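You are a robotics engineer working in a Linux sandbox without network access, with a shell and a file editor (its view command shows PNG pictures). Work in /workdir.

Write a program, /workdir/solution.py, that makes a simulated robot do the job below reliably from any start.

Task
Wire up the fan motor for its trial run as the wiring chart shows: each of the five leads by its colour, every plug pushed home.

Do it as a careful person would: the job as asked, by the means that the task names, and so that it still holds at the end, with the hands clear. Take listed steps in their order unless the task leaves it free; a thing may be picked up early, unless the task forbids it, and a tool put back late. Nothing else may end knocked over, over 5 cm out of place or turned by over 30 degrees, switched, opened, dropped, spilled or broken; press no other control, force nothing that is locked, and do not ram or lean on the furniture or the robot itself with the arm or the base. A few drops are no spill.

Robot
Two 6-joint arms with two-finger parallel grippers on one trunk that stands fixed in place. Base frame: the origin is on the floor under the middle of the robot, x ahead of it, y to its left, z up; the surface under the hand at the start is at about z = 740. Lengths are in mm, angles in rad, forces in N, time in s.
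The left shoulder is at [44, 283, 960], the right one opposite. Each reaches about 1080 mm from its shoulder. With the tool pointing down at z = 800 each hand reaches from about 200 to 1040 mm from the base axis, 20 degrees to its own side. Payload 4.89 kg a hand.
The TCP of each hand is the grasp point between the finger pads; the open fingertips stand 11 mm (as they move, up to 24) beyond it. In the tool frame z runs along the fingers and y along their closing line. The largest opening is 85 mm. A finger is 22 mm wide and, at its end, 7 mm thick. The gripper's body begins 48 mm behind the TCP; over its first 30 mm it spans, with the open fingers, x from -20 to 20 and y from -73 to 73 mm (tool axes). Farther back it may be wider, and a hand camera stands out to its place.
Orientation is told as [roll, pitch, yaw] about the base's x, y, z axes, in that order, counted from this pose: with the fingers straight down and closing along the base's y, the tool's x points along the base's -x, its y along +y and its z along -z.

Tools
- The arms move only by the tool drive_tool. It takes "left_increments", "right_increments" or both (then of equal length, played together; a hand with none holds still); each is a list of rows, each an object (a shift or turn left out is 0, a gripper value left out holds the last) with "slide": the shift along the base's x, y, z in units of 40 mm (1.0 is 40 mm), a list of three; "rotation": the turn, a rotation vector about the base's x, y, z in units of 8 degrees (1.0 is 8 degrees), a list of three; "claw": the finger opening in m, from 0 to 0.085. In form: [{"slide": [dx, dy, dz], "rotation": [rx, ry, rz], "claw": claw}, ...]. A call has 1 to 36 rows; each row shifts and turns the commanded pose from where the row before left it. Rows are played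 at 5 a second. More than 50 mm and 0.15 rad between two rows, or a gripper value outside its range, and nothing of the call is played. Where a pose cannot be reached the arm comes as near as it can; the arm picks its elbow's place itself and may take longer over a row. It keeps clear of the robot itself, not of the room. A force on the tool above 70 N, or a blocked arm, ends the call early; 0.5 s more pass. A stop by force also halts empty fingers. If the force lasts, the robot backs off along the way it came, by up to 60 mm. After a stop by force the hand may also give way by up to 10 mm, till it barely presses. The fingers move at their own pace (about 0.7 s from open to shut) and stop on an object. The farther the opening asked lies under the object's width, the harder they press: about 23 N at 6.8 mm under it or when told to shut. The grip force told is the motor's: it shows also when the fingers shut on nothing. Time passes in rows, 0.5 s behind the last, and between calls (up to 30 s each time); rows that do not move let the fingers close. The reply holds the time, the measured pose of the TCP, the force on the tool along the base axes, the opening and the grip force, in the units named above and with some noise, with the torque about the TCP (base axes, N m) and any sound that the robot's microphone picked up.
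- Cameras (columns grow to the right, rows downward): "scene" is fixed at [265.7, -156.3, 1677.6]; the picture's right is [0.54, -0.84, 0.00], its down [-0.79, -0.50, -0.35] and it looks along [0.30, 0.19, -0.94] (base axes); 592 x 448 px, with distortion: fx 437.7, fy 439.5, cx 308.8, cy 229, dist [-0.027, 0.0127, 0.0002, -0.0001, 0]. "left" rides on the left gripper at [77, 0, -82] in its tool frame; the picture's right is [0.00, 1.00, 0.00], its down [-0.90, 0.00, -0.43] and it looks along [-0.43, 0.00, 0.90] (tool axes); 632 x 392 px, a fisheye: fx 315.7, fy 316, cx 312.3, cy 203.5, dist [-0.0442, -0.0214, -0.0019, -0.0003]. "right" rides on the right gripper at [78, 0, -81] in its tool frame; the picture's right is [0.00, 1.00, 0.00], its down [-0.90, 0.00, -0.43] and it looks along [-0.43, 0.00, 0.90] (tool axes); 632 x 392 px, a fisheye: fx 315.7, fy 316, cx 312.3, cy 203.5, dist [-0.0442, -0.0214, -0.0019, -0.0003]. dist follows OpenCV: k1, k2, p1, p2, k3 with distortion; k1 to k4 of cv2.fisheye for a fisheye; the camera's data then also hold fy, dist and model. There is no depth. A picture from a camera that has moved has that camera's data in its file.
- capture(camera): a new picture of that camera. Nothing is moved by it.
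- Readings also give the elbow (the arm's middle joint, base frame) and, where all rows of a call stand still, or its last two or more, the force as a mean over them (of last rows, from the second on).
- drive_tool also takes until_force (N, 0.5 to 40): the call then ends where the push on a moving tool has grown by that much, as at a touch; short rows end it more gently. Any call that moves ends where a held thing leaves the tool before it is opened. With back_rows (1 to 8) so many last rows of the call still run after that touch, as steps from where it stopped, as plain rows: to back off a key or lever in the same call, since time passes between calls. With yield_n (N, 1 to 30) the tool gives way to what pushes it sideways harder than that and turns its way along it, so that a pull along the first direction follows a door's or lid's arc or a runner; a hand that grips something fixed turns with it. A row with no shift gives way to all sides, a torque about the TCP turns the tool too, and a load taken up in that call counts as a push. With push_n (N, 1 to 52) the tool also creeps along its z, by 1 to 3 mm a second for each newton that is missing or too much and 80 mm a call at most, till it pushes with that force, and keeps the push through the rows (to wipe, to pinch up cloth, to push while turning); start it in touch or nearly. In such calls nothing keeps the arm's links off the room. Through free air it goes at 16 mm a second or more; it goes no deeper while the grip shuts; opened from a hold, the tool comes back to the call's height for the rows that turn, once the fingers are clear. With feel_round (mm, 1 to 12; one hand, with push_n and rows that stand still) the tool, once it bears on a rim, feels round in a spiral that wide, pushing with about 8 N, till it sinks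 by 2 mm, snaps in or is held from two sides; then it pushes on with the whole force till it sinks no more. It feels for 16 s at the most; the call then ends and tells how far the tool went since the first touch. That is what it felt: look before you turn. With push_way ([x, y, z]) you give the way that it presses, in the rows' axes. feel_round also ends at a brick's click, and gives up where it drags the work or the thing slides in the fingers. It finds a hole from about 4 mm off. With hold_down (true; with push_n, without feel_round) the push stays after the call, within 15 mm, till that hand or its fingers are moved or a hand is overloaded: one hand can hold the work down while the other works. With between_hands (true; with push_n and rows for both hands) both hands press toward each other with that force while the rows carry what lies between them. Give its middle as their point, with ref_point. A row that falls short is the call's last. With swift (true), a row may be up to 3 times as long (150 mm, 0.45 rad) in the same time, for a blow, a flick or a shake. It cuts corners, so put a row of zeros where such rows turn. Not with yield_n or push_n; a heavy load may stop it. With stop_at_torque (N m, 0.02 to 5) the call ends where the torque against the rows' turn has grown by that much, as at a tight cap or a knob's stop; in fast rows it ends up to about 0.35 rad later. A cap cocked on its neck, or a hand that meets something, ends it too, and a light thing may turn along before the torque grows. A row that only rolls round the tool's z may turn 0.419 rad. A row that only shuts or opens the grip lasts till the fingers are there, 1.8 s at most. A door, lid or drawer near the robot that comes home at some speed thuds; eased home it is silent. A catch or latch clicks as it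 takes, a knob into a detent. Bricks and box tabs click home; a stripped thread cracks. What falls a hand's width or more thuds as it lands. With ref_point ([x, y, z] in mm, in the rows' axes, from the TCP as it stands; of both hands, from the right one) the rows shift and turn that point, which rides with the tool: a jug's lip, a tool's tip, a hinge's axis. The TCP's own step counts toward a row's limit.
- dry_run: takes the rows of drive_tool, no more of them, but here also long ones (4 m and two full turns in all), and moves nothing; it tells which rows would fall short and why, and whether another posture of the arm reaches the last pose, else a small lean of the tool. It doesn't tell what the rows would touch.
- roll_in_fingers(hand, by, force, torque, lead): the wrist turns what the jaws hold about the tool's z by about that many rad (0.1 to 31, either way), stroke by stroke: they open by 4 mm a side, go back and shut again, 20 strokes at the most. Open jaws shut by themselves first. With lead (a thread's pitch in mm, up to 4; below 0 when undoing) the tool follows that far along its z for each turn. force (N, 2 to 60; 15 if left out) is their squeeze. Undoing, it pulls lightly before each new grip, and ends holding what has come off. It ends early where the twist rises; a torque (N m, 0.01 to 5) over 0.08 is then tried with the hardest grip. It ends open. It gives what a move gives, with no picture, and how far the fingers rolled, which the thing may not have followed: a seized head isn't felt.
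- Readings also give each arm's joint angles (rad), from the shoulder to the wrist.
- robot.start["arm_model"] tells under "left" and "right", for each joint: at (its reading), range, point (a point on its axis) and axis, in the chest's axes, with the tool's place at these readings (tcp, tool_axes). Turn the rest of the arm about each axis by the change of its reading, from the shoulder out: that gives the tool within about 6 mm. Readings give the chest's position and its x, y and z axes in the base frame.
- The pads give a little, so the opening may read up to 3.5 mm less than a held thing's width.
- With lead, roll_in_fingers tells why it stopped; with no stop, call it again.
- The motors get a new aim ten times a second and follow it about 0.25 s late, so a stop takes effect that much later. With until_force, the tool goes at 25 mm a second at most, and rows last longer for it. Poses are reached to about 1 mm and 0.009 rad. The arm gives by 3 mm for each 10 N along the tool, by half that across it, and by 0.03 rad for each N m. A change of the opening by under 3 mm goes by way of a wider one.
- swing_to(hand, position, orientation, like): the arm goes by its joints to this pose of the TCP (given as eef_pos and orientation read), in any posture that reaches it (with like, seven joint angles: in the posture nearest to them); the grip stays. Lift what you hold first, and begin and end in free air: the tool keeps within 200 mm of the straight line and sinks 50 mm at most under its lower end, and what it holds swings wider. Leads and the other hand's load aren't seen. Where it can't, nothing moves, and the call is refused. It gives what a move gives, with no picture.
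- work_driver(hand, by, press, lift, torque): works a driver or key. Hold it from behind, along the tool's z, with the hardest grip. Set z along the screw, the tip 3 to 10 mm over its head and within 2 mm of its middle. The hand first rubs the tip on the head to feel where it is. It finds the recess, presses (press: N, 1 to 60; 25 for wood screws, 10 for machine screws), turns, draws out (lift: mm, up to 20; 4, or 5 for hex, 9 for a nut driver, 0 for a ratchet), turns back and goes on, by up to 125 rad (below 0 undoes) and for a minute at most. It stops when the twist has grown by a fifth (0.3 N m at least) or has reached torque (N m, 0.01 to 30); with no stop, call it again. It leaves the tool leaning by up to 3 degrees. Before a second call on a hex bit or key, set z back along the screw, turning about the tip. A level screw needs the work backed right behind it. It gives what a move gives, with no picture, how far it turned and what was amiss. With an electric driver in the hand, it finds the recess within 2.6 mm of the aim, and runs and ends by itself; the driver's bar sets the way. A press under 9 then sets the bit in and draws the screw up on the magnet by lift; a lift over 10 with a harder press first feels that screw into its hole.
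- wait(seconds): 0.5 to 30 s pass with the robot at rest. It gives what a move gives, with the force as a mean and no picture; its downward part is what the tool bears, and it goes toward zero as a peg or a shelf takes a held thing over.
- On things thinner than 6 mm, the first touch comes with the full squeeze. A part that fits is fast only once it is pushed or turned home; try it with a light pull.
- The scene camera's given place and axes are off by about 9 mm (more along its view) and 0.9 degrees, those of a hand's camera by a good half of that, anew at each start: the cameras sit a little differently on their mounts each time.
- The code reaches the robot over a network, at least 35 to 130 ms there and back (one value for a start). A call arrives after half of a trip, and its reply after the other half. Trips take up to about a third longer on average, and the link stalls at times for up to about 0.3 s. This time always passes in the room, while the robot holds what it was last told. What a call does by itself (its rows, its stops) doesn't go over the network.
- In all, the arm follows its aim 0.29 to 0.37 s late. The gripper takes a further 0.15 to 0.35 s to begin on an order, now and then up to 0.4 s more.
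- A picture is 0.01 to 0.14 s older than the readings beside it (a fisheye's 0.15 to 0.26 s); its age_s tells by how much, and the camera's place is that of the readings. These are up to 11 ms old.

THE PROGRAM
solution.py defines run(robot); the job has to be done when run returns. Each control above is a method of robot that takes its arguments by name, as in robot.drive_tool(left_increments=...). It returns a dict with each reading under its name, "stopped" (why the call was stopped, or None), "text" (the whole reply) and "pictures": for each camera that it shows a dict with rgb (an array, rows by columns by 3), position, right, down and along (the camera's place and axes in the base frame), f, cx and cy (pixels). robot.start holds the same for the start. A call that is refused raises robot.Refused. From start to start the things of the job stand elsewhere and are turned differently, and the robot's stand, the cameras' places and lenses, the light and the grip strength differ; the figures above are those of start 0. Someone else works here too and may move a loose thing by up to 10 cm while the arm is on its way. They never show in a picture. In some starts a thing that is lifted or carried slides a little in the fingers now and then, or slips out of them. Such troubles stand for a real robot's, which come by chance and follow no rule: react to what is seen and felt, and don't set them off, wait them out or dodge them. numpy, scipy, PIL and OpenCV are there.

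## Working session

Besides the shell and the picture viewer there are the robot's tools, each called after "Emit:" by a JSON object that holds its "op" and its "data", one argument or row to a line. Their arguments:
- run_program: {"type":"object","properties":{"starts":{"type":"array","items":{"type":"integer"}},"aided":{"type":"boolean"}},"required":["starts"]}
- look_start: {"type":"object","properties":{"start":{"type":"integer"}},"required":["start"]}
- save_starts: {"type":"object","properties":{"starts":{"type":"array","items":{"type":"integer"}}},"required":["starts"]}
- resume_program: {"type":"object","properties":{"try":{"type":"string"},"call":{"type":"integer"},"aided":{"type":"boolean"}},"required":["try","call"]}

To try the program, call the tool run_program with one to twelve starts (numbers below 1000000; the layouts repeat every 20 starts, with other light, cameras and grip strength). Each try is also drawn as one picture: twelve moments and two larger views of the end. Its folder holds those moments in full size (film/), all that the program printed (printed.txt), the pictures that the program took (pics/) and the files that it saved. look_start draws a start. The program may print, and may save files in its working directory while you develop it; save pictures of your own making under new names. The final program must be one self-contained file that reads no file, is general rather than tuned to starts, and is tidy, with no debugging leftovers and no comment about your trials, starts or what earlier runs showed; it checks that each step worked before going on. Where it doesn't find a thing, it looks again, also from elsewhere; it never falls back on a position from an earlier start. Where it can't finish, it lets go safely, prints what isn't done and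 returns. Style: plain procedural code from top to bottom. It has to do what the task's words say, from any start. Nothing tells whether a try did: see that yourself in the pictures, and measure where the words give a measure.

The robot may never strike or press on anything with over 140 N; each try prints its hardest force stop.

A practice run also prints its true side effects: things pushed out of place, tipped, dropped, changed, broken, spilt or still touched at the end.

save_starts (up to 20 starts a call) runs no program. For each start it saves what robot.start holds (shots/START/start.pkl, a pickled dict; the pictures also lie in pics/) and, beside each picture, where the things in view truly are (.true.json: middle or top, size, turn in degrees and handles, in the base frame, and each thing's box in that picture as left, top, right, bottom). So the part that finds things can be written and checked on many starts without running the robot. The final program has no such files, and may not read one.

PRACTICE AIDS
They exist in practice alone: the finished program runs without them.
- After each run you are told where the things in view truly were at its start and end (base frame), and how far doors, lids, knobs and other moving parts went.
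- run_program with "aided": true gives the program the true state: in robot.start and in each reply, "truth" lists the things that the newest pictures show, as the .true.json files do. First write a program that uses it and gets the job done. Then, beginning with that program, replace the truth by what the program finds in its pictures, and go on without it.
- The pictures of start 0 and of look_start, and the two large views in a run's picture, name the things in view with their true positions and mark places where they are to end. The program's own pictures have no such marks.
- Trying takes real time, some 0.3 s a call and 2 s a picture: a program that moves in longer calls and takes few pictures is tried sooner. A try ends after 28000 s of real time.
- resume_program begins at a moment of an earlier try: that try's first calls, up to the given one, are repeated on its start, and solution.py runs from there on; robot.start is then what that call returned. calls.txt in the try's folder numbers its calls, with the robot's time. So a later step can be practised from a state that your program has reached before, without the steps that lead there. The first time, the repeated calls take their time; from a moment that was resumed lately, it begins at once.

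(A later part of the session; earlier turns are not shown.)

```bash
cd /workdir && cat src/d_job.py
```

```text
# ---------------------------------------------------------------- looking round

def first_sight(job, hand):
    """Looks ahead from several places until the row of sockets shows."""
    for x, y, z in ((540, 90, 930), (600, 30, 920), (480, 170, 960), (640, 150, 920),
                    (440, 0, 930)):
        travel(job, hand, np.array([x, y * SIDE[hand], z, 0.0, -0.55, 0.0]), opening=OPEN)
        view = look(job, hand)
        row = match_socket_row(view)
        if row and len(pixels := socket_pixels(view, *row, reach=8)) >= 5:
            return row, (hand, view.picture, pixels)
    raise Mishap("the sockets were not found")


def survey(job):
    """Measures the row of sockets and the mounts of both hand cameras."""
    sightings = []
    for hand, side in SIDE.items():
        (places, yaw), sighting = first_sight(job, hand)
        if not sightings:
            job.origin, job.yaw = places.mean(0) - SOCKET_Z * UP, yaw
        sightings.append(sighting)
        error = adjust(job, sightings)
        for x, y, z, *angles in ((-100, 200, 125, 0.3 * side, -0.25, -0.5 * side),
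                                 (-100, 50, 125, -0.3 * side, -0.25, 0.5 * side),
                                 (-50, 160, 115, 0.0, 0.0, 0.0)):
            travel(job, hand, bench_pose(job, x, y * side, z, *angles))
            view = look(job, hand)
            places = [socket_place(job, socket) for socket in range(len(SOCKETS))]
            if pixels := socket_pixels(view, places, job.yaw, reach=9):
                sightings.append((hand, view.picture, pixels))
                error = adjust(job, sightings)
        if error > 0.6:
            raise Mishap("the views of the sockets do not agree")


def look_down(job, hand, x, y, height):
    """The loose plugs that show clearly with the camera at that height over a place."""
    pose = drawn_in(hand, bench_pose(job, x + 59, y, height - 96, pitch=0.2))
    travel(job, hand, pose, opening=OPEN, within=80)
    view = look(job, hand)
    classify(job, view)
    return [plug for plug in find_plugs(job, view) if plug.score > 0.65]


def places_of(plugs):
    """The different places at which these plugs were seen, the clearest first."""
    places = []
    for plug in sorted(plugs, key=lambda plug: -plug.score):
        if all(np.linalg.norm(plug.place - other) > 12 for other in places):
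            places.append(plug.place)
    return places


def scan(job):
    """Notes where the plugs of the leads that are still loose lie in front of the boxes."""
    hand = job.at_work or "left"
    plugs = [plug for y in (140, -125) for plug in look_down(job, hand, -125, y * SIDE[hand], 345)]
    for colour in WIRING:
        if places := places_of(plug for plug in plugs if plug.colour == colour):
            job.last_seen[colour] = [from_bench(job, place) for place in places[:2]]


def viewpoints(job, colour):
    """Where to look for a lead's plugs: first where it was last, then all over the bench."""
    last = np.mean(job.last_seen.get(colour, [[-125.0, 0.0, 0.0]]), 0)
    yield min(last[0], -100), last[1], 290
    for xs, ys, height in (((-125, -290, -440), (160, -160), 350),
                           ((-90, -220, -360), (290, 0, -290), 270)):
        for x, y in sorted(itertools.product(xs, ys),
                           key=lambda spot: (spot[1] * last[1] < 0, np.hypot(*(spot - last[:2])))):
            yield x, y, height


# ---------------------------------------------------------------- what to do next

def empty_sockets(job, colour):
    return [socket for socket in WIRING[colour] if socket not in job.plugged]


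def finished_leads(job):
    return [colour for colour in WIRING if not empty_sockets(job, colour)]


def cover(place, loops):
    """How far (0 to 1) a place on the bench lies under the loops of these finished leads."""
    x, y, _ = place
    spans = [SOCKET_Y[list(WIRING[colour])] for colour in loops]
    return (x > -235) * ramp(min((max(y - left, right - y) for left, right in spans), default=99),
                             42, 22)


def choose_step(job, leads):
    """The next lead to handle, and whether it is only to be set aside.

    A plug under a finished loop cannot be lifted without tugging at that loop. So the leads are
    put in the order that covers the fewest plugs, and those still in the way are set aside first.
    """
    def cost(plan):
        aside, order = plan
        total = sum(2.0 + job.mishaps[colour] for colour in aside)
        for rank, colour in enumerate(aside + order):
            loops = finished_leads(job) + list(order[:max(0, rank - len(aside))])
            covers = [cover(place, loops) for place in job.last_seen.get(colour, [])] or [0.0]
            begun = len(empty_sockets(job, colour)) == 1 or job.mishaps[colour] == 1
            total += (12 * min(covers) + 3 * max(covers)
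                      + rank * (2 * begun - job.mishaps[colour] // 2))
        return total

    movable = [colour for colour in leads
               if len(empty_sockets(job, colour)) == 2 and colour not in job.aside.values()]
    plans = [(aside, order) for count in range(len(SIDE) - len(job.aside) + 1)
             for aside in itertools.permutations(movable, count)
             for order in itertools.permutations(sorted(set(leads) - set(aside)))]
    aside, order = min(plans, key=cost)
    return (aside + order)[0], bool(aside)


# ---------------------------------------------------------------- taking a plug

def hand_at(socket):
    return "left" if SOCKET_Y[socket] > 0 else "right"


def usual_hand(colour):
    return "left" if SOCKET_Y[list(WIRING[colour])].mean() > 0 else "right"


def merit(job, plug):
    """Over 1 for a plug that is clearly seen, lies free and has given no trouble."""
    failures = sum(np.linalg.norm(plug.place - place) < 20 for place in job.failed_at[plug.colour])
    return (ramp(plug.score, 0.5, 0.75) + ramp(min(plug.room), 11, 24) - 0.6 * failures
            - 0.6 * cover(from_bench(job, plug.place), finished_leads(job))
            + 0.2 * reaches(usual_hand(plug.colour), plug.place) - 0.7)


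def clear_of_boxes(job, plug):
    """Whether the gripper's knuckles pass the boxes on the way down to this plug."""
    turn = plug.yaw - job.yaw
    return from_bench(job, plug.place)[0] < -58 * abs(np.sin(turn)) - 14 * abs(np.cos(turn))


def choose_plug(job, colour, hand):
    """Looks for the lead's loose plugs; gives the one that is best to take, or None."""
    plugs = []
    for count, (x, y, height) in enumerate(viewpoints(job, colour)):
        if y * SIDE[hand] < -170:
            hand = "left" if y > 0 else "right"
        plugs += [plug for plug in look_down(job, hand, x, y, height) if plug.colour == colour]
        best = max((plug for plug in plugs if clear_of_boxes(job, plug)),
                   key=lambda plug: merit(job, plug), default=None)
        all_seen = len(places_of(plugs)) >= len(empty_sockets(job, colour))
        if count and all_seen or best and merit(job, best) > (0.9 if count < 2 else 0.3):
            break
    return best


def grip_pose(plug, yaw, height):
    place = plug.place - (GRIP_DEPTH - PLUG_BODY / 2) * heading(plug.yaw)
    return np.r_[place + (height - PLUG_RADIUS) * UP, 0.0, 0.0, yaw]


def look_closely(job, hand, plug, yaw):
    """Hovers over the plug until it shows right under the hand; gives it and the hand's yaw."""
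    for _ in range(3):
        travel(job, hand, shifted(grip_pose(plug, yaw, HOVER), 12 * heading(yaw)), opening=AJAR)
        view = look(job, hand)
        classify(job, view)
        near = min((other for other in find_plugs(job, view) if other.colour == plug.colour),
                   key=lambda other: np.linalg.norm(other.place - plug.place), default=None)
        if near is None or abs(turn := wrap(near.yaw - plug.yaw)) > 0.7:
            break
        moved, plug, yaw = np.linalg.norm(near.place - plug.place), near, yaw + turn
        if moved < 12 and abs(turn) < 0.2:
            return plug, yaw
    raise Mishap(f"the {plug.colour} plug is not where it was")


def take(job, hand, plug, yaw):
    """Grips a plug that lies on the bench."""
    job.tried = plug
    plug, yaw = look_closely(job, hand, plug, yaw)
    room = min(plug.room)
    clearance = 2.2 if room >= 17 else 4.6
    pose = grip_pose(plug, yaw, FINGERTIP + clearance)
    move(job, hand, shifted(pose, 60 * UP), shifted(pose, 17 * UP), step=10, within=1.2,
         opening=np.clip(2 * (room - 9), 19, AJAR), until_force=10)
    shift(job, hand, pose[:3] - pose_of(job, hand)[:3], until_force=7)
    if pose_of(job, hand)[2] > pose[2] + 5.5 - clearance + 1:
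        raise Mishap(f"something is in the way beside the {plug.colour} plug")
    set_fingers(job, hand, 0)
    if not holds_plug(job, hand) or job.reading[hand + "_grip_width"] > 14.45:
        raise Mishap(f"the {plug.colour} plug was not gripped cleanly")
    job.held = SimpleNamespace(hand=hand, colour=plug.colour, taken_at=pose_of(job, hand))


def put_down(job, held, pose):
    """Lays a held plug on the bench and leaves it."""
    move(job, held.hand, shifted(pose, 70 * UP), shifted(pose, 35 * UP), step=30)
    shift(job, held.hand, -34 * UP, until_force=7)
    job.last_seen[held.colour] = [from_bench(job, pose[:3])]
    job.held = None
    set_fingers(job, held.hand, AJAR)


def let_go(job):
    """After a mishap: puts a held plug back where it lay, and raises the open hand."""
    hand, held, job.held = job.at_work, job.held, None
    if hand is None:
        return
    try:
        if held and job.reading[hand + "_grip_width"] > 2:
            now, back = pose_of(job, hand), -heading(job.yaw)
            if now[2] < job.origin[2] + HOVER:
                move(job, hand, shifted(now, 22 * back), shifted(now, 30 * back + 60 * UP),
                     step=15, within=15)
            put_down(job, held, held.taken_at)
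    except Mishap as mishap:
        print(f"Could not put the plug back: {mishap}.")
    set_fingers(job, hand, AJAR)
    shift(job, hand, max(0.0, job.origin[2] + HOVER - pose_of(job, hand)[2]) * UP, step=20)


# ---------------------------------------------------------------- carrying

def hang_and_lay(job, landing, end, end_yaw):
    """Lifts the held lead clear of the others, sets its far plug down at one place on the bench
    and lays it out from there to another, over which the hand stops."""
    hand = job.held.hand
    start = pose_of(job, hand)
    lift = [drawn_in(hand, shifted(start, rise * UP))
            for rise in np.linspace(40, job.origin[2] + HANG_HEIGHT - start[2], 6)]
    move(job, hand, *lift, step=30, within=15)
    way = np.subtract(end, landing)
    yaw = np.arctan2(way[1], way[0])
    under = landing + HANG_BACK * heading(yaw)[:2]
    lay = [bench_pose(job, *(under + share * (end - under)), height,
                      yaw=yaw + (end_yaw - yaw) * ramp(share, 0.65, 1))
           for share, height in ((0, HANG_HEIGHT), (0.03, 385), (0.36, 320), (0.64, 240),
                                 (0.85, 165), (1, 105))]
    move(job, hand, lay[0], step=30, within=15)
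    drive(job, hand, still(5))
    job.last_seen[job.held.colour] = [np.r_[under, 0.0]]
    move(job, hand, *lay[1:], step=22, within=15)


def swing_round(job, anchor, goal):
    """Carries the held plug to a pose on an arc that keeps the lead slack from its other end."""
    start, fixed = job.held.taken_at, socket_place(job, anchor)
    side = np.sign(from_bench(job, goal[:3])[1] - SOCKET_Y[anchor])
    outward = 45 * side * min(1.0, abs(goal[5] - start[5]) / 2.5) * heading(job.yaw + np.pi / 2)
    arc = [shifted(start, 35 * UP)]
    for share in np.linspace(0.1, 1, 10):
        pose = shifted(start + share * (goal - start),
                       np.sin(np.pi * share) * (outward + 55 * UP) + 55 * (1 - share) * UP)
        pose[:3] = fixed + (pose[:3] - fixed) * min(1, TETHER / np.linalg.norm(pose[:3] - fixed))
        arc.append(pose)
    move(job, job.held.hand, *arc, step=30, within=15)


# ---------------------------------------------------------------- plugging in

def push_of(job, hand):
    return -force_on(job, hand) @ heading(job.yaw)


def way_to(job, hand, pose):
    return (pose[:3] - pose_of(job, hand)[:3]) @ heading(job.yaw)


def press_home(job, hand):
    """Presses a plug in till it takes a firm push, and eases off; gives how far it went."""
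    start, ahead = pose_of(job, hand), heading(job.yaw)
    for _ in range(8):
        if push_of(job, hand) < 25:
            shift(job, hand, 3.5 * ahead)
    shift(job, hand, -GIVE * (push_of(job, hand) - 1) * ahead)
    return -way_to(job, hand, start)


def push_in(job, socket):
    """Brings the held plug's pin into a socket and presses it home; gives whether it is fast."""
    hand, ahead = job.held.hand, heading(job.yaw)
    height = job.held.taken_at[2] - job.origin[2] - PLUG_RADIUS + SOCKET_Z
    home = bench_pose(job, -GRIP_DEPTH, SOCKET_Y[socket], height)
    move(job, hand, shifted(home, -(PIN + 10) * ahead), step=20, within=0.9)
    job.snapped = False
    shift(job, hand, home[:3] - 6 * ahead - pose_of(job, hand)[:3], step=3, until_force=13)
    if way_to(job, hand, home) > PIN - 6:
        drive(job, hand, still(3), push_n=12, push_way=ahead.tolist(), feel_round=6)
    if way_to(job, hand, home) > PIN - 6:
        return False
    press_home(job, hand)
    if not job.snapped:
        shift(job, hand, -3.5 * ahead)
    return job.snapped or push_of(job, hand) < -3


def bare_spot(job, socket):
    """Draws the held plug back from a socket; gives a pose near by that lays it on bare bench."""
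    held, y = job.held, SOCKET_Y[socket]
    shift(job, held.hand, -(PIN + 8) * heading(job.yaw))
    move(job, held.hand, bench_pose(job, -115, y, 150), step=20, within=15)
    view = look(job, held.hand)
    classify(job, view)
    others = np.max([image for colour, image in view.colours.items() if colour != held.colour], 0)

    def clutter(spot):
        points = grid(on_bench(job, *spot, 3), heading(job.yaw), np.arange(-35.0, 38),
                      heading(job.yaw + np.pi / 2), np.arange(-24.0, 25))
        return sample(view, others, points).sum() + 0.3 * np.hypot(spot[0] + 100, 3 * (spot[1] - y))

    spot = min(itertools.product(range(-190, -70, 10), y + np.arange(-40, 41, 10)), key=clutter)
    return bench_pose(job, *spot, held.taken_at[2] - job.origin[2])


def grip_in_socket(job, hand, socket, gap):
    """Grips a plug that stands about that far out of its socket."""
    grip = bench_pose(job, -GRIP_DEPTH - gap, SOCKET_Y[socket], SOCKET_Z + FINGERTIP - PLUG_RADIUS)
    if np.linalg.norm(pose_of(job, hand)[:3] - grip[:3]) > PIN:
        travel(job, hand, shifted(grip, 55 * UP), opening=AJAR, within=3)
    move(job, hand, grip, step=10, within=1.0, until_force=10)
    set_fingers(job, hand, 0)
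    if job.reading[hand + "_grip_width"] < 1.5 * PLUG_RADIUS:
        job.plugged.discard(socket)
    if not holds_plug(job, hand):
        raise Mishap(f"no plug was felt in {SOCKETS[socket]}")


def seat(job, hand, socket, gap):
    """Grips a plug as its socket has lined it up, and presses it; gives how far it still went."""
    grip_in_socket(job, hand, socket, gap)
    sunk = press_home(job, hand)
    set_fingers(job, hand, AJAR)
    return sunk


def gap_at(job, hand, colour, socket):
    """How far a plug stands out of its socket, or None if it shows from nowhere."""
    rear = on_bench(job, -PLUG_BODY, SOCKET_Y[socket], SOCKET_Z)
    for x, y, z in ((-20, 0, 125), (0, 25, 135), (-35, -25, 115)):
        travel(job, hand, bench_pose(job, x, SOCKET_Y[socket] + y, z), opening=AJAR)
        view = look(job, hand)
        classify(job, view)
        ahead = find_shoulder(view, colour, rear, job.yaw)
        if ahead is not None and ahead < 4:
            return -ahead
    return None


def check_plug(job, hand, colour, socket):
    """Makes sure that a plug is home: it is seen to be, or a firm push takes it no farther."""
    for _ in range(3):
        gap = gap_at(job, hand, colour, socket)
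        if gap is not None and gap < HOME_GAP:
            return
        if seat(job, hand, socket, min(gap or 0.0, PIN)) < 1.0:
            return
    raise Mishap(f"the {colour} plug does not go home in {SOCKETS[socket]}")


def insert(job, socket):
    """Plugs in the held plug. One that sits askew in the fingers is laid down to be taken anew."""
    hand, colour = job.held.hand, job.held.colour
    if not push_in(job, socket):
        put_down(job, job.held, bare_spot(job, socket))
        raise Mishap(f"the {colour} plug did not go into {SOCKETS[socket]}")
    job.held = None
    job.plugged.add(socket)
    set_fingers(job, hand, AJAR)
    seat(job, hand, socket, 1.0)
    check_plug(job, hand, colour, socket)


# ---------------------------------------------------------------- one lead

def move_plug(job, plug, yaw, goal):
    """Shifts a plug that no hand can take all the way: it is gripped from whichever end the
    wrist allows, and laid down at the goal pose."""
    for hand, flip in itertools.product(SIDE, (0, np.pi, -np.pi)):
        if all(reaches(hand, place) and wrist_allows(hand, place, angle + flip)
               for place, angle in ((plug.place, yaw), (goal[:3], goal[5]))):
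            take(job, hand, plug, yaw + flip)
            move(job, hand, shifted(job.held.taken_at, 70 * UP), step=25)
            put_down(job, job.held, goal + [0, 0, 0, 0, 0, flip])
            return
    raise Mishap(f"the {plug.colour} plug is out of reach")


def fits(job, hand, plug, yaw, socket):
    return (reaches(hand, plug.place) and wrist_allows(hand, plug.place, yaw)
            and reaches(hand, on_bench(job, -GRIP_DEPTH, SOCKET_Y[socket], 0)))


def first_socket(colour, hand):
    """Each hand starts with the socket on its own side, which suits its wrist for the second."""
    return WIRING[colour][hand == "right"]


def lay_and_insert(job):
    socket = first_socket(job.held.colour, job.held.hand)
    y = SOCKET_Y[socket]
    hang_and_lay(job, (-415, y - 140 * SIDE[job.held.hand]), (-62, y), 0.0)
    insert(job, socket)


def plug_first_end(job, plug):
    """Lays the lead out from this plug, or first brings the plug where a hand can do that."""
    for hand in sorted(SIDE, key=lambda hand: hand != usual_hand(plug.colour)):
        if fits(job, hand, plug, plug.yaw, first_socket(plug.colour, hand)):
            take(job, hand, plug, plug.yaw)
            lay_and_insert(job)
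            return
    x, y, _ = from_bench(job, plug.place)
    yaw = np.clip(wrap(plug.yaw - job.yaw), -1.5, 1.5)
    move_plug(job, plug, plug.yaw, bench_pose(job, min(x, -200), 0.6 * y, FINGERTIP + 1, yaw=yaw))


def plug_second_end(job, plug, anchor, socket):
    """The plug is turned toward its socket's side, so that the lead ends in a plain loop."""
    side = np.sign(SOCKET_Y[socket] - SOCKET_Y[anchor])
    yaw = job.yaw + side * ((side * (plug.yaw - job.yaw) + 1.3) % (2 * np.pi) - 1.3)
    for hand in sorted(SIDE, key=lambda hand: SIDE[hand] * side):
        if fits(job, hand, plug, yaw, socket):
            take(job, hand, plug, yaw)
            swing_round(job, anchor, bench_pose(job, -60, SOCKET_Y[socket], 105))
            insert(job, socket)
            return
    goal = bench_pose(job, -320, SOCKET_Y[anchor] + 130 * side, FINGERTIP + 1, yaw=2.2 * side)
    move_plug(job, plug, yaw, goal)


def lay_anew(job, colour, socket):
    """Gets at a far plug that cannot be taken where it is, by unplugging the lead's other end."""
    hand = hand_at(socket)
    grip_in_socket(job, hand, socket, 0.0)
    shift(job, hand, -(PIN + 14) * heading(job.yaw), step=3)
    if not holds_plug(job, hand):
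        raise Mishap(f"the {colour} plug did not come out of {SOCKETS[socket]}")
    job.plugged.discard(socket)
    job.failed_at[colour].clear()
    job.held = SimpleNamespace(hand=hand, colour=colour,
                               taken_at=bench_pose(job, -260, SOCKET_Y[socket], FINGERTIP))
    lay_and_insert(job)


def set_aside(job, colour):
    """Lays a lead in a free near corner of the bench until its turn comes."""
    hands = sorted(set(SIDE) - set(job.aside), key=lambda hand: hand != usual_hand(colour))
    plug = choose_plug(job, colour, hands[0])
    for hand in hands:
        if plug and reaches(hand, plug.place) and wrist_allows(hand, plug.place, plug.yaw):
            side = SIDE[hand]
            take(job, hand, plug, plug.yaw)
            hang_and_lay(job, (-425, 530 * side), (-305, 255 * side), -1.1 * side)
            height = job.held.taken_at[2] - job.origin[2]
            put_down(job, job.held, bench_pose(job, -300, 245 * side, height, yaw=-1.1 * side))
            job.aside[hand] = colour
            return
    raise Mishap(f"the {colour} lead cannot be set aside")


def wire(job, colour):
    """Plugs in both ends of a lead."""
    job.aside = {hand: other for hand, other in job.aside.items() if other != colour}
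    for _ in range(5):
        empty = empty_sockets(job, colour)
        if len(empty) == 2:
            plug = choose_plug(job, colour, usual_hand(colour))
            if plug is None:
                raise Mishap(f"no {colour} plug was found that can be taken")
            plug_first_end(job, plug)
        elif empty:
            plug = choose_plug(job, colour, job.at_work or usual_hand(colour))
            anchor = sum(WIRING[colour]) - empty[0]
            if plug and merit(job, plug) > 0.2:
                plug_second_end(job, plug, anchor, empty[0])
            else:
                lay_anew(job, colour, anchor)
    if empty_sockets(job, colour):
        raise Mishap(f"the {colour} plug could not be brought round")


# ---------------------------------------------------------------- the job

def attempt(job, step, *arguments):
    """Runs a step; after a mishap, says so and lets go. Gives whether it worked."""
    job.tried = None
    try:
        step(job, *arguments)
        return True
    except Mishap as mishap:
        print(f"Trouble: {mishap}.")
        if job.tried:
            job.failed_at[job.tried.colour].append(job.tried.place)
        let_go(job)
        return False


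def wire_all(job):
    """Works through the leads until each is plugged in or has failed too often."""
    for _ in range(40):
        leads = [colour for colour in WIRING
                 if empty_sockets(job, colour) and job.mishaps[colour] < 8]
        if not leads:
            return
        if len(set(leads) - set(job.aside.values())) > 1 or job.aside:
            attempt(job, scan)
        colour, aside = choose_step(job, leads)
        if not attempt(job, set_aside if aside else wire, colour):
            job.mishaps[colour] += 1


def check_all(job):
    """The sockets whose plugs are seen to be home."""
    colours = {socket: colour for colour in WIRING for socket in WIRING[colour]}
    return {socket for socket in sorted(job.plugged, reverse=job.at_work == "right")
            if attempt(job, check_plug, hand_at(socket), colours[socket], socket)}


def run(robot):
    job = SimpleNamespace(
        robot=robot, reading=robot.start, snapped=False, at_work="right", held=None,
        origin=BENCH_Z * UP, yaw=0.0, mount={hand: np.zeros(6) for hand in SIDE},
        last_seen={}, aside={}, plugged=set(), tried=None,
        failed_at={colour: [] for colour in WIRING}, mishaps=dict.fromkeys(WIRING, 0))
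    home = set()
    if attempt(job, survey) or attempt(job, survey):
        for _ in range(3):
            wire_all(job)
            home = check_all(job)
            if len(home) == len(SOCKETS):
                break
    if job.at_work:
        attempt(job, park, job.at_work)
    for colour, sockets in WIRING.items():
        for socket in set(sockets) - home:
            print(f"Not done: the {colour} lead is not home in {SOCKETS[socket]}.")
    if len(home) == len(SOCKETS):
        print("All five leads are plugged home as the chart shows.")
```

```bash
cd /workdir && cat src/a_head.py src/b_move.py
```

```text
"""Wire up the fan motor: plug the five leads into the sockets that the wiring chart gives them.

Each lead is taken by one plug and lifted clear of the others. Its far end is laid on the empty
part of the bench and the held plug is pushed home; then the far plug is fetched and pushed home.
Lengths are in mm, angles in rad, forces in N. A pose is [x, y, z, roll, pitch, yaw] of a TCP.
"""
import itertools
from types import SimpleNamespace

import cv2
import numpy as np
from scipy import ndimage
from scipy.optimize import least_squares
from scipy.spatial.transform import Rotation

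# The sockets from left to right, and the chart's leads between them.
SOCKETS = ["regulator IN", "regulator OUT", "supply LIVE", "supply NEUT", "motor LIVE",
           "motor NEUT", "motor RUN", "motor START", "capacitor A", "capacitor B"]
WIRING = {"red": (0, 2), "yellow": (1, 4), "black": (3, 5), "blue": (6, 8), "white": (7, 9)}

# Sizes of the terminal boxes and the leads.
SOCKET_Y = 264.0 - np.cumsum([0, 52, 72, 52, 72, 52, 52, 52, 72, 52])
SOCKET_Z = 42.0
BENCH_Z = 740.0
PLUG_RADIUS, PLUG_BODY, PIN = 6.5, 30.0, 18.0
HOME_GAP = 1.5          # the most by which a plug that is home seems to stand out
TETHER = 375.0          # how far a held plug may get from the socket that holds its other end
HANG_HEIGHT = 450.0     # a lead held by one plug at this height hangs clear of the bench,
HANG_BACK = 75.0        # with its other plug this far behind the hand

# The hands.
SIDE = {"left": 1, "right": -1}
FINGERTIP = 24.0        # below the TCP, with the fingers nearly shut
OPEN, AJAR = 85.0, 24.0
GRIP_DEPTH = 17.0       # from the front of a plug's body back to the TCP
HOVER = 115.0           # the TCP's height over the bench for a close look
WRIST_TURN = 2.97
GIVE = 0.3              # how far the arm gives for each N
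UP = np.array([0.0, 0.0, 1.0])


class Mishap(Exception):
    """A step did not work; the hand lets go and the job goes on from a new look."""


def heading(angle):
    return np.array([np.cos(angle), np.sin(angle), 0.0])


def wrap(angle):
    return (angle + np.pi) % (2 * np.pi) - np.pi


def ramp(value, low, high):
    return np.clip((value - low) / (high - low), 0.0, 1.0)


def on_bench(job, x, y, z):
    """The base-frame point x behind the boxes' fronts, y left of their middle, z over the bench."""
    return job.origin + x * heading(job.yaw) + y * heading(job.yaw + np.pi / 2) + z * UP


def from_bench(job, point):
    """The reverse of on_bench."""
    axes = np.array([heading(job.yaw), heading(job.yaw + np.pi / 2), UP])
    return (point - job.origin) @ axes.T


def bench_pose(job, x, y, z, roll=0.0, pitch=0.0, yaw=0.0):
    return np.r_[on_bench(job, x, y, z), roll, pitch, job.yaw + yaw]


def socket_place(job, socket):
    return on_bench(job, 0.0, SOCKET_Y[socket], SOCKET_Z)


# ---------------------------------------------------------------- moving

def shifted(pose, shift):
    return pose + np.r_[shift, 0.0, 0.0, 0.0]


def turn_of(pose):
    return Rotation.from_euler("xyz", pose[3:])


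def pose_of(job, hand):
    """The hand's measured pose, with the yaw counted the way its wrist is wound."""
    pose = np.r_[job.reading[hand + "_eef_pos"], job.reading[hand + "_orientation"]]
    joints = job.reading[hand + "_joint angles"]
    wound = SIDE[hand] * (joints[6] - joints[0])
    pose[5] = wound + wrap(pose[5] - wound)
    return pose


def force_on(job, hand):
    return np.array(job.reading[hand + "_contact_force"])


def holds_plug(job, hand):
    return (job.reading[hand + "_finger_force"] > 5
            and abs(job.reading[hand + "_grip_width"] - 2 * PLUG_RADIUS) < 2.5)


def arm_base(hand):
    return np.array([60.0, 420.0 * SIDE[hand]])


def reach_at(z):
    """How far from its base an arm gets at this height, with the fingers pointing down."""
    return np.hypot(np.sqrt(800.0 ** 2 - (z - 718.0) ** 2) + 100.0, 133.0)


def reaches(hand, place):
    return 250 < np.linalg.norm(place[:2] - arm_base(hand)) < reach_at(place[2] + HOVER)


def drawn_in(hand, pose):
    """The pose, drawn toward the arm's base as far as it lies out of reach."""
    out = pose[:2] - arm_base(hand)
    scale = min(1.0, reach_at(pose[2]) / np.linalg.norm(out))
    return np.r_[arm_base(hand) + scale * out, pose[2:]]


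def wrist_allows(hand, place, yaw):
    out = place[:2] - arm_base(hand)
    arm = np.arctan2(out[1], out[0]) + SIDE[hand] * np.arcsin(min(1, 133 / np.linalg.norm(out)))
    return abs(yaw - arm) < WRIST_TURN


def path_through(poses, step):
    """The poses, with enough others between them that each step fits into one row."""
    path = [poses[0]]
    for goal in poses[1:]:
        change = goal - path[-1]
        count = max(np.linalg.norm(change[:3]) / step, np.linalg.norm(change[3:]) / 0.14, 1)
        path += list(np.linspace(path[-1], goal, int(np.ceil(count)) + 1)[1:])
    return path


def rows_along(path):
    rows = []
    for start, end in zip(path, path[1:]):
        turn = (turn_of(end) * turn_of(start).inv()).as_rotvec(degrees=True)
        rows.append({"slide": ((end - start)[:3] / 40).tolist(), "rotation": (turn / 8).tolist()})
    return rows


def still(count):
    return [{"slide": [0.0, 0.0, 0.0]} for _ in range(count)]


def drive(job, hand, rows, **options):
    """Plays the rows; gives the reason if they were stopped."""
    for first in range(0, len(rows), 36):
        try:
            job.reading = job.robot.drive_tool(**{hand + "_increments": rows[first:first + 36]},
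                                               **options)
        except job.robot.Refused as refusal:
            raise Mishap(f"the {hand} arm refused a move: {refusal}")
        job.snapped |= "heard: snap" in job.reading["text"]
        if job.reading["stopped"]:
            return job.reading["stopped"]
    return None


def move(job, hand, *poses, step=45.0, opening=None, within=6.0, **options):
    """Takes the TCP through the poses, and corrects until it is that near to the last one."""
    path = path_through([pose_of(job, hand), *poses], step)
    for _ in range(5):
        rows = rows_along(path) + still(1)
        if opening is not None:
            rows[0]["claw"] = opening / 1000
        stopped = drive(job, hand, rows, **options)
        now = pose_of(job, hand)
        if job.held and not holds_plug(job, hand):
            raise Mishap(f"the {job.held.colour} plug slipped out of the fingers")
        if "force" in (stopped or "") or np.linalg.norm(force_on(job, hand)) > 15:
            raise Mishap(f"the {hand} hand met something")
        misses = np.linalg.norm((np.array(path) - now) * [1, 1, 1, 80, 80, 80], axis=1)
        if misses[-1] < within:
            return
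        rest = path[min(misses.argmin() + 1, len(path) - 1):] if stopped else path[-1:]
        path = path_through([now, *rest], step)
    if misses[-1] > max(4.0, within):
        raise Mishap(f"the {hand} hand did not get to its place")


def shift(job, hand, by, step=4.0, **options):
    """Shifts the TCP's aim without correcting it; gives the reason if it was stopped."""
    now = pose_of(job, hand)
    return drive(job, hand, rows_along(path_through([now, shifted(now, by)], step)) + still(1),
                 **options)


def set_fingers(job, hand, opening):
    drive(job, hand, [{"claw": opening / 1000}] + still(2))


def travel(job, hand, pose, **options):
    """Takes an empty hand to a pose over the things on the bench, the other one out of its way."""
    if job.at_work not in (None, hand):
        park(job, job.at_work)
    job.at_work = hand
    now = pose_of(job, hand)
    rise = job.origin[2] + HOVER - now[2]
    move(job, hand, *([shifted(now, rise * UP)] if rise > 8 else []), pose, **options)


def park(job, hand):
    now = pose_of(job, hand)
    above = drawn_in(hand, shifted(now, max(0.0, BENCH_Z + 230 - now[2]) * UP))
    move(job, hand, above, np.array([400.0, 560.0 * SIDE[hand], 1100.0, 0, 0, 0]), within=15)
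    job.at_work = None
```

```bash
cd /workdir && cat src/c_see.py; cat dev/hooks.py; cat lg; cat pic.py
```

```text
# ---------------------------------------------------------------- pictures

def make_view(picture, mount):
    """A picture with its camera's place and axes, corrected for how it sits on its mount."""
    axes = np.array([picture["right"], picture["down"], picture["along"]], float)
    return SimpleNamespace(
        picture=picture, place=np.asarray(picture["position"]) + mount[:3] @ axes,
        axes=Rotation.from_rotvec(mount[3:] / 100).as_matrix() @ axes)


def look(job, hand):
    """A view from the hand's camera, taken once the hand is at rest."""
    drive(job, hand, still(1))
    view = make_view(job.robot.capture(camera=hand)["pictures"][hand], job.mount[hand])
    pose = pose_of(job, hand)
    view.tcp, view.tool = pose[:3], turn_of(pose).as_matrix() * [-1, 1, -1]
    view.opening = job.reading[hand + "_grip_width"]
    return view


def project(view, points):
    """The pixels at which base-frame points appear."""
    picture = view.picture
    x, y, z = np.moveaxis((points - view.place) @ view.axes.T, -1, 0)
    k = picture.get("dist", np.zeros(5))
    if picture.get("model") == "fisheye":
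        radius = np.maximum(np.hypot(x, y), 1e-9)
        angle = np.minimum(np.arctan2(radius, z), 1.3)
        scale = angle * np.polyval([k[3], k[2], k[1], k[0], 1], angle ** 2) / radius
    else:
        z = np.maximum(z, 1e-3)
        scale = np.polyval([k[4], k[1], k[0], 1], np.minimum((x * x + y * y) / z ** 2, 4)) / z
    return np.stack([picture["f"] * x * scale + picture["cx"],
                     picture.get("fy", picture["f"]) * y * scale + picture["cy"]], -1)


def sample(view, image, points):
    """The image's values at base-frame points; 0 outside the picture."""
    pixels = project(view, points).astype(np.float32).reshape(len(points), -1, 2)
    values = cv2.remap(image, pixels[..., 0], pixels[..., 1], cv2.INTER_LINEAR)
    return values.reshape(points.shape[:-1] + image.shape[2:])


def grid(centre, first_axis, first, second_axis, second):
    return centre + first[:, None, None] * first_axis + second[None, :, None] * second_axis


def free_pixels(view):
    """Where the picture shows the room: inside the lens circle and short of the fingertips."""
    rgb = view.picture["rgb"]
    lit = ndimage.binary_erosion(cv2.blur(rgb.max(2), (9, 9)) > 12, iterations=8, border_value=1)
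    tips = view.tcp + view.tool @ [14.0, 0.0, FINGERTIP + 2 - max(0.0, view.opening - 45) / 4]
    lit[int(project(view, tips)[1]):] = False
    return lit


def half_height(strength, least):
    """A map that falls off where a colour has half its strength nearby, so blur adds no width."""
    return ramp(strength / np.maximum(ndimage.maximum_filter(strength, 9), least), 0.3, 0.7)


def classify(job, view):
    """Adds a map (0 to 1) of each lead's colour to the view.

    Colours are taken relative to the wood, which cancels the light and the camera's cast.
    """
    view.free = free_pixels(view).astype(np.float32)
    rgb = cv2.GaussianBlur(view.picture["rgb"].astype(np.float32), (0, 0), 0.6) + 4
    bench = grid(on_bench(job, 0, 0, 0), heading(job.yaw), np.arange(-480.0, -10, 3),
                 heading(job.yaw + np.pi / 2), np.arange(-370.0, 370, 3))
    near = np.linalg.norm((bench - view.place)[..., :2], axis=-1) < view.place[2] - job.origin[2]
    wood = sample(view, rgb, bench)[near & (sample(view, view.free, bench) > 0.99)]
    if len(wood) < 100:
        wood = rgb[view.free > 0]
    red, green, blue = np.moveaxis(rgb / np.median(wood, 0), -1, 0)
    warm, cool = np.log(red / green), np.log(blue / red)
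    bare = ((np.abs(warm) < 0.07) & (np.abs(cool) < 0.09)) * view.free
    light = (cv2.blur(green * bare, (81, 81)) + 0.02) / (cv2.blur(bare, (81, 81)) + 0.02)
    grey = ramp(cool, 0.06, 0.16) * ramp(cool, 0.75, 0.55) * ramp(warm, 0.08, 0.0)
    view.colours = {
        "red": half_height((red - green) / light * ramp(warm, 0.15, 0.3), 0.55),
        "yellow": half_height((green - blue) / light * ramp(warm, 0.42, 0.28), 0.55),
        "blue": half_height((blue - red) / light * ramp(cool, 0.45, 0.7), 0.9),
        "white": ramp(blue / light, 1.25, 1.9) * grey,
    }
    dark = ramp(blue / light, 1.0, 0.65) * grey
    sheen = ndimage.maximum_filter(ndimage.minimum_filter(dark, 3), 9) * grey
    view.colours["black"] = np.maximum(dark, sheen)


# ---------------------------------------------------------------- sockets

def brightness(view):
    return np.log(view.picture["rgb"].max(2).astype(np.float32) + 6)


def dark_discs(view):
    """Places at socket height, as x + iy, where an upright dark disc of a socket's size shows."""
    points = grid((BENCH_Z + SOCKET_Z) * UP, heading(0), np.arange(500.0, 1000, 1.5),
                  heading(np.pi / 2), np.arange(-480.0, 480, 1.5))
    image = brightness(view)
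    ring = [np.array([0, np.cos(a), np.sin(a)]) for a in np.arange(8) * np.pi / 4]
    inside = np.sort([sample(view, image, points + 5.3 * way) for way in ring], 0)[-2]
    around = np.sort([sample(view, image, points + 12.0 * way) for way in ring], 0)[1]
    contrast = cv2.GaussianBlur(around - inside, (0, 0), 1.0)
    peaks = (contrast == ndimage.maximum_filter(contrast, 15)) & (contrast > 0.15)
    best = points[peaks][np.argsort(-contrast[peaks])[:20]]
    return best[:, 0] + 1j * best[:, 1]


def match_socket_row(view):
    """Rough places of the ten sockets and the yaw of their row, or None."""
    discs = dark_discs(view)
    best, found = 6.5, None
    for one, other in itertools.permutations(discs, 2):
        for a, b in itertools.combinations(range(len(SOCKETS)), 2):
            turn = (one - other) / (1j * (SOCKET_Y[a] - SOCKET_Y[b]))
            if b - a < 3 or abs(abs(turn) - 1) > 0.15 or abs(np.angle(turn)) > 0.45:
                continue
            row = one + turn * 1j * (SOCKET_Y - SOCKET_Y[a])
            score = ramp(np.abs(row[:, None] - discs).min(1), 9, 3).sum()
            if score > best:
                places = np.stack([row.real, row.imag, np.full(len(row), BENCH_Z + SOCKET_Z)], 1)
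                best, found = score, (places, np.angle(turn))
    return found


def vertex(before, peak, after):
    """Where the parabola through three neighbouring values peaks, counted from the middle one."""
    return (before - after) / (2 * (before - 2 * peak + after))


def socket_pixels(view, places, yaw, reach):
    """The pixel of the middle of each empty socket that shows within reach of its place."""
    step, left, image = 0.25, heading(yaw + np.pi / 2), brightness(view)
    span = np.arange(-12, 12.1, step)
    disc = ramp(np.hypot(span[:, None], span), 7.1, 8.6).astype(np.float32)
    span = np.arange(-12 - reach, 12.1 + reach, step)
    found = {}
    for socket, place in enumerate(places):
        ray = place - view.place
        if ray @ heading(yaw) < 0.4 * np.linalg.norm(ray):
            continue
        patch = sample(view, image, grid(place, UP, span, left, span))
        match = cv2.matchTemplate(patch, disc, cv2.TM_CCOEFF_NORMED)
        i, j = np.unravel_index(match.argmax(), match.shape)
        if match[i, j] > 0.75 and 0 < min(i, j) and max(i, j) < len(match) - 1:
            up = step * (i + vertex(*match[i - 1:i + 2, j])) - reach
            over = step * (j + vertex(*match[i, j - 1:j + 2])) - reach
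            found[socket] = project(view, place + up * UP + over * left)
    return found


def adjust(job, sightings):
    """Fits the socket row and both camera mounts to all sightings; gives the error in pixels."""
    def apply(values):
        job.origin, job.yaw = values[:3], values[3] / 100
        job.mount = {"left": values[4:10], "right": values[10:]}

    def errors(values):
        apply(values)
        terms = [values[4:] * np.tile([0.04, 0.04, 0.04, 0.25, 0.25, 0.25], 2)]
        for hand, picture, pixels in sightings:
            places = np.array([socket_place(job, socket) for socket in pixels])
            seen = project(make_view(picture, job.mount[hand]), places)
            terms.append((seen - list(pixels.values())).ravel())
        return np.concatenate(terms)

    guess = np.r_[job.origin, job.yaw * 100, job.mount["left"], job.mount["right"]]
    fit = least_squares(errors, guess, loss="soft_l1", f_scale=0.5)
    apply(fit.x)
    return np.median(np.abs(fit.fun[12:]))


# ---------------------------------------------------------------- plugs

def patch(along, across):
    """Sample points of a rectangle in a plug's own axes, as along + i across."""
    return (np.linspace(*along)[:, None] + 1j * np.linspace(*across)).ravel()


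def mirrored(points):
    return np.r_[points, points.conj()]


BODY = patch((-14, 14, 9), (-5, 5, 5))
FLANKS = mirrored(patch((-13, 13, 7), (8.5, 11, 2)))
ENDS = mirrored(np.r_[patch((-22, -17, 4), (5.5, 7.5, 2)), patch((17, 22, 4), (4.5, 6.5, 2))])
TAIL = patch((-30, -17, 6), (0, 0, 1))


def map_values(image, points):
    """The values of a map with one cell per mm at points given as row + i column."""
    return ndimage.map_coordinates(image, [points.real, points.imag], order=1)


def fit_plug(image, centre):
    """The best fit of a plug's outline near a cell of a colour map: score, middle, direction.

    A plug has its cable at the back; what runs on at both ends is only cable.
    """
    angle = 0.0
    for shift, swing, turns in ((7.5, np.pi, 25), (2.5, 0.2, 7), (0.9, 0.06, 7)):
        centres = centre + patch((-shift, shift, 7), (-shift, shift, 7))
        angles = angle + np.linspace(-swing, swing, turns)
        body, flanks, ends, tail = [
            map_values(image, centres[:, None, None] + np.exp(1j * angles)[:, None] * part).mean(2)
            for part in (BODY, FLANKS, ENDS, TAIL)]
        score = body - 0.6 * flanks - 0.6 * ends + 0.15 * (tail - 1)
        i, j = np.unravel_index(score.argmax(), score.shape)
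        centre, angle = centres[i], angles[j]
    arcs = np.arange(18.0, 52, 2)[:, None] * np.exp(1j * np.linspace(-0.45, 0.45, 41))
    arcs[:6] = np.abs(arcs[:6]) + 1j * np.linspace(-1.5, 1.5, 41)
    ahead, behind = [map_values(image, centre + way * np.exp(1j * angle) * arcs).max(1)
                     for way in (1, -1)]
    through = min(ahead[9:].mean(), behind[9:].mean())
    return score[i, j] - 0.25 * through, centre, angle + np.pi * (ahead.sum() > behind.sum())


def room_beside(view, colour, place, yaw):
    """How far from a plug's axis the bench is free for a finger, to its left and to its right."""
    across, along = np.arange(0, 30.1, 0.5), np.arange(-18.0, 24)
    room = []
    for way in (1, -1):
        points = grid(place, heading(yaw + way * np.pi / 2), across, heading(yaw), along)
        hits = np.zeros(len(across), bool)
        for name, image in view.colours.items():
            margin = 11.0 if name == colour else 9.5 if name in ("black", "white") else 0.0
            solid = ndimage.binary_opening(sample(view, image, points) > 0.55, np.ones((5, 3)))
            hits |= solid.any(1) & (across >= margin)
        room.append(across[hits.argmax()] if hits.any() else across[-1])
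    return room


def in_socket(job, view, colour, place):
    """Whether what shows at this place on the bench is a plug up in its socket."""
    camera, seen = from_bench(job, view.place), from_bench(job, place)
    x, y, _ = camera + (seen - camera) * (SOCKET_Z - camera[2]) / (seen[2] - camera[2])
    return any(socket in job.plugged and x > -45 and abs(y - SOCKET_Y[socket]) < 13
               for socket in WIRING[colour])


def find_plugs(job, view):
    """The plugs that lie loose on the bench in a classified view."""
    ahead, left = heading(job.yaw), heading(job.yaw + np.pi / 2)
    half = 0.85 * (view.place[2] - job.origin[2])
    corner = from_bench(job, view.place)[:2] - half
    span = np.arange(2 * half)
    points = grid(on_bench(job, *corner, PLUG_RADIUS), ahead, span, left, span)
    usable = sample(view, view.free, points) > 0.99
    inner = ndimage.distance_transform_edt(np.pad(usable, 1))[1:-1, 1:-1] > 20
    x, y = corner[0] + span[:, None], corner[1] + span
    usable &= (x < -2) & (np.abs(y) < 395) | (x < -270)
    disc = cv2.getStructuringElement(cv2.MORPH_ELLIPSE, (13, 13)).astype(np.float32)
    plugs = []
    for colour in WIRING:
        image = sample(view, view.colours[colour], points) * usable
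        image = cv2.morphologyEx(image, cv2.MORPH_CLOSE, np.ones((5, 5)))
        thick = cv2.GaussianBlur(cv2.filter2D(image, -1, disc / disc.sum()), (0, 0), 2)
        peaks = (thick == ndimage.maximum_filter(thick, 17)) & (thick > 0.55) & inner
        fits = [fit_plug(image, complex(*cell)) for cell in np.argwhere(peaks)[:60]]
        taken = []
        for score, centre, angle in sorted(fits, key=lambda fit: -fit[0]):
            if score < 0.55 or any(abs(centre - other) < 12 for other in taken):
                continue
            taken.append(centre)
            place = on_bench(job, corner[0] + centre.real, corner[1] + centre.imag, PLUG_RADIUS)
            whole = inner[round(centre.real), round(centre.imag)]
            if whole and not in_socket(job, view, colour, place):
                yaw = wrap(job.yaw + angle)
                plugs.append(SimpleNamespace(colour=colour, place=place, yaw=yaw, score=score,
                                             room=room_beside(view, colour, place, yaw)))
    return plugs


def find_shoulder(view, colour, expected, yaw):
    """How far ahead of its expected place the rear of a level plug's body shows, or None.

    Seen from behind, the outline of the rear face is its lower part, below the cable. Only what
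    shows on both sides of the axis counts, which leaves out a bight of the cable.
    """
    along = np.arange(-26.0, 22, 0.25)
    points = grid(expected - 5.2 * UP, heading(yaw), along,
                  heading(yaw + np.pi / 2), np.arange(-11.0, 11.1, 0.25))
    outline = sample(view, view.colours[colour], points)
    width = np.minimum(outline, outline[:, ::-1]).sum(1) * 0.25
    step = np.r_[-np.ones(20), 0, np.ones(20)] / 20
    rise = ndimage.correlate1d(np.clip(width, 5.5, 11.0), step, mode="nearest")
    edge = rise.argmax()
    return along[edge] if rise[edge] > 2.0 and 20 < edge < len(along) - 20 else None




# ======== dev hooks
import json as _json, time as _time, traceback as _tb
np.set_printoptions(precision=1, suppress=True, linewidth=200)
_LOG = open('log.txt', 'w', buffering=1); _RD = open('views.jsonl', 'w', buffering=1)
_S = SimpleNamespace(depth=0, job=None, n=0, t=0, truth=None)
def _log(*a): print('  ' * _S.depth + ' '.join(str(x) for x in a), file=_LOG)
def _fmt(x):
    if isinstance(x, SimpleNamespace) and hasattr(x, 'room'):
        return f'<{x.colour} {from_bench(_S.job, x.place)[:2]} {np.degrees(x.yaw):.0f}d s{x.score:.2f} r{x.room[0]:.0f}/{x.room[1]:.0f}>'
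    if isinstance(x, SimpleNamespace): return ''
    if isinstance(x, (list, tuple)): return '[' + ' '.join(_fmt(y) for y in x) + ']'
    if isinstance(x, (float, np.floating)): return f'{x:.2f}'
    return str(x)
def _trace(name, args=True, result=False):
    fn = globals()[name]
    def wrapped(*a, **k):
        if a and hasattr(a[0], 'robot'): _S.job = a[0]
        if args: _log(f'> {name}', *[_fmt(x) for x in a[1:]], f'#{_S.n} t={_S.t}')
        _S.depth += 1
        try: r = fn(*a, **k)
        except Mishap as m:
            if not hasattr(m, 'said'): m.said = 1; _log('!! MISHAP', m, f'#{_S.n}')
            raise
        finally: _S.depth -= 1
        if result: _log(f'= {name}', _fmt(r))
        return r
    globals()[name] = wrapped
for _n in 'survey wire set_aside scan take put_down let_go hang_and_lay swing_round insert bare_spot press_home check_plug move_plug look_down lay_anew grip_in_socket'.split(): _trace(_n)
for _n in 'find_plugs find_shoulder choose_step choose_plug adjust seat'.split(): _trace(_n, False, True)
class _Robot:
    def __init__(s, r): s._r = r; s.start = r.start; s.Refused = r.Refused; s.last = r.start
    def drive_tool(s, **k):
        r = s._r.drive_tool(**k); _S.n += 1; s.last = r; _S.t = r['t']
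        h = 'left' if 'left_increments' in k else 'right'
        rows = k[h + '_increments']
        extra = [x for x in r['text'].split('\n') if not x.startswith(('left', 'right', 't:', 'chest', 'stops so far', 'head pan'))]
        opt = {a: b for a, b in k.items() if 'incr' not in a and a != 'push_way'}
        p = np.array(r[h + '_eef_pos']); p = from_bench(_S.job, p) if _S.job else p
        if len(rows) > 1 or extra:
            _log(f". #{_S.n} {h[0]}{len(rows)} p={p} yaw={r[h + '_orientation'][2]:.2f} F={r[h + '_contact_force']} w={r[h + '_grip_width']} {opt or ''} {(r['stopped'] or '')[:110]} {[e[:160] for e in extra if not e.startswith('stopped')] or ''}")
        return r
    def capture(s, camera):
        r = s._r.capture(camera=camera); _S.n += 1; job = _S.job
        _RD.write(_json.dumps(dict(n=_S.n, hand=camera, reading={k: v for k, v in s.last.items() if k.startswith(camera)}, origin=list(job.origin), yaw=job.yaw,
                                   mount=list(job.mount[camera]), plugged=sorted(job.plugged), truth=r.get('truth'))) + '\n')
        if r.get('truth') and job.held:
            for t in r['truth']:
                if t['name'] == job.held.colour + ' plug' and np.linalg.norm(np.array(t['centre']) - s.last[camera + '_eef_pos']) < 50:
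                    _log('T held', np.array(t['centre']) - s.last[camera + '_eef_pos'], t['yaw'], t['tilt'])
        return r
_shift = shift
def shift(job, hand, by, step=4.0, **o):
    if o.get('until_force') == 13 and 'truth' in job.robot.start: job.robot.capture(camera=hand)
    return _shift(job, hand, by, step, **o)
_run = run
def run(robot):
    t0 = _time.time()
    try: _run(_Robot(robot))
    except Exception: _log(_tb.format_exc()); print(_tb.format_exc()[-600:])
    j = _S.job; _log('origin', j.origin, j.yaw, j.mount)
    print(f'sim {_S.t} real {_time.time() - t0:.0f} calls {_S.n}')
#!/bin/bash
# lg RUN from to [width]
awk -v a=$2 -v b=$3 '{ if (match($0,/#[0-9]+/)) n=substr($0,RSTART+1,RLENGTH-1)+0; if (n>=a && n<=b) print }' /workdir/runs/$1/log.txt | sed 's/  */ /g' | cut -c1-${4:-170}
import sys,glob,json,subprocess,os
# pic.py run cols scale n1 n2 | a-b ...   (my call numbers; nearest capture at or before)
def files(run):
    V=[json.loads(l) for l in open(f'/workdir/runs/{run}/views.jsonl')]
    F=[f for f in sorted(glob.glob(f'/workdir/runs/{run}/pics/*.png'),key=lambda f:int(os.path.basename(f).split('_')[0])) if not os.path.basename(f).startswith('000')]
    return list(zip(V,F[len(F)-len(V):]))
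if __name__=='__main__':
    import cv2,numpy as np
    VF=files(sys.argv[1]); out=[]
    for a in sys.argv[4:]:
        if '-' in a: lo,hi=map(int,a.split('-')); out+=[x for x in VF if lo<=x[0]['n']<=hi]
        else: out.append([x for x in VF if x[0]['n']<=int(a)][-1])
    cols,sc=int(sys.argv[2]),float(sys.argv[3]); ims=[]
    for v,f in out:
        im=cv2.resize(cv2.imread(f),None,fx=sc,fy=sc,interpolation=cv2.INTER_CUBIC if sc>=1 else cv2.INTER_AREA); cv2.putText(im,f"#{v['n']} {v['hand'][0]}",(3,14),0,.5,(255,0,255),1); ims.append(im)
    while len(ims)%cols: ims.append(np.zeros_like(ims[0]))
    cv2.imwrite('/workdir/v/a.png',np.vstack([np.hstack(ims[k:k+cols]) for k in range(0,len(ims),cols)]))
```

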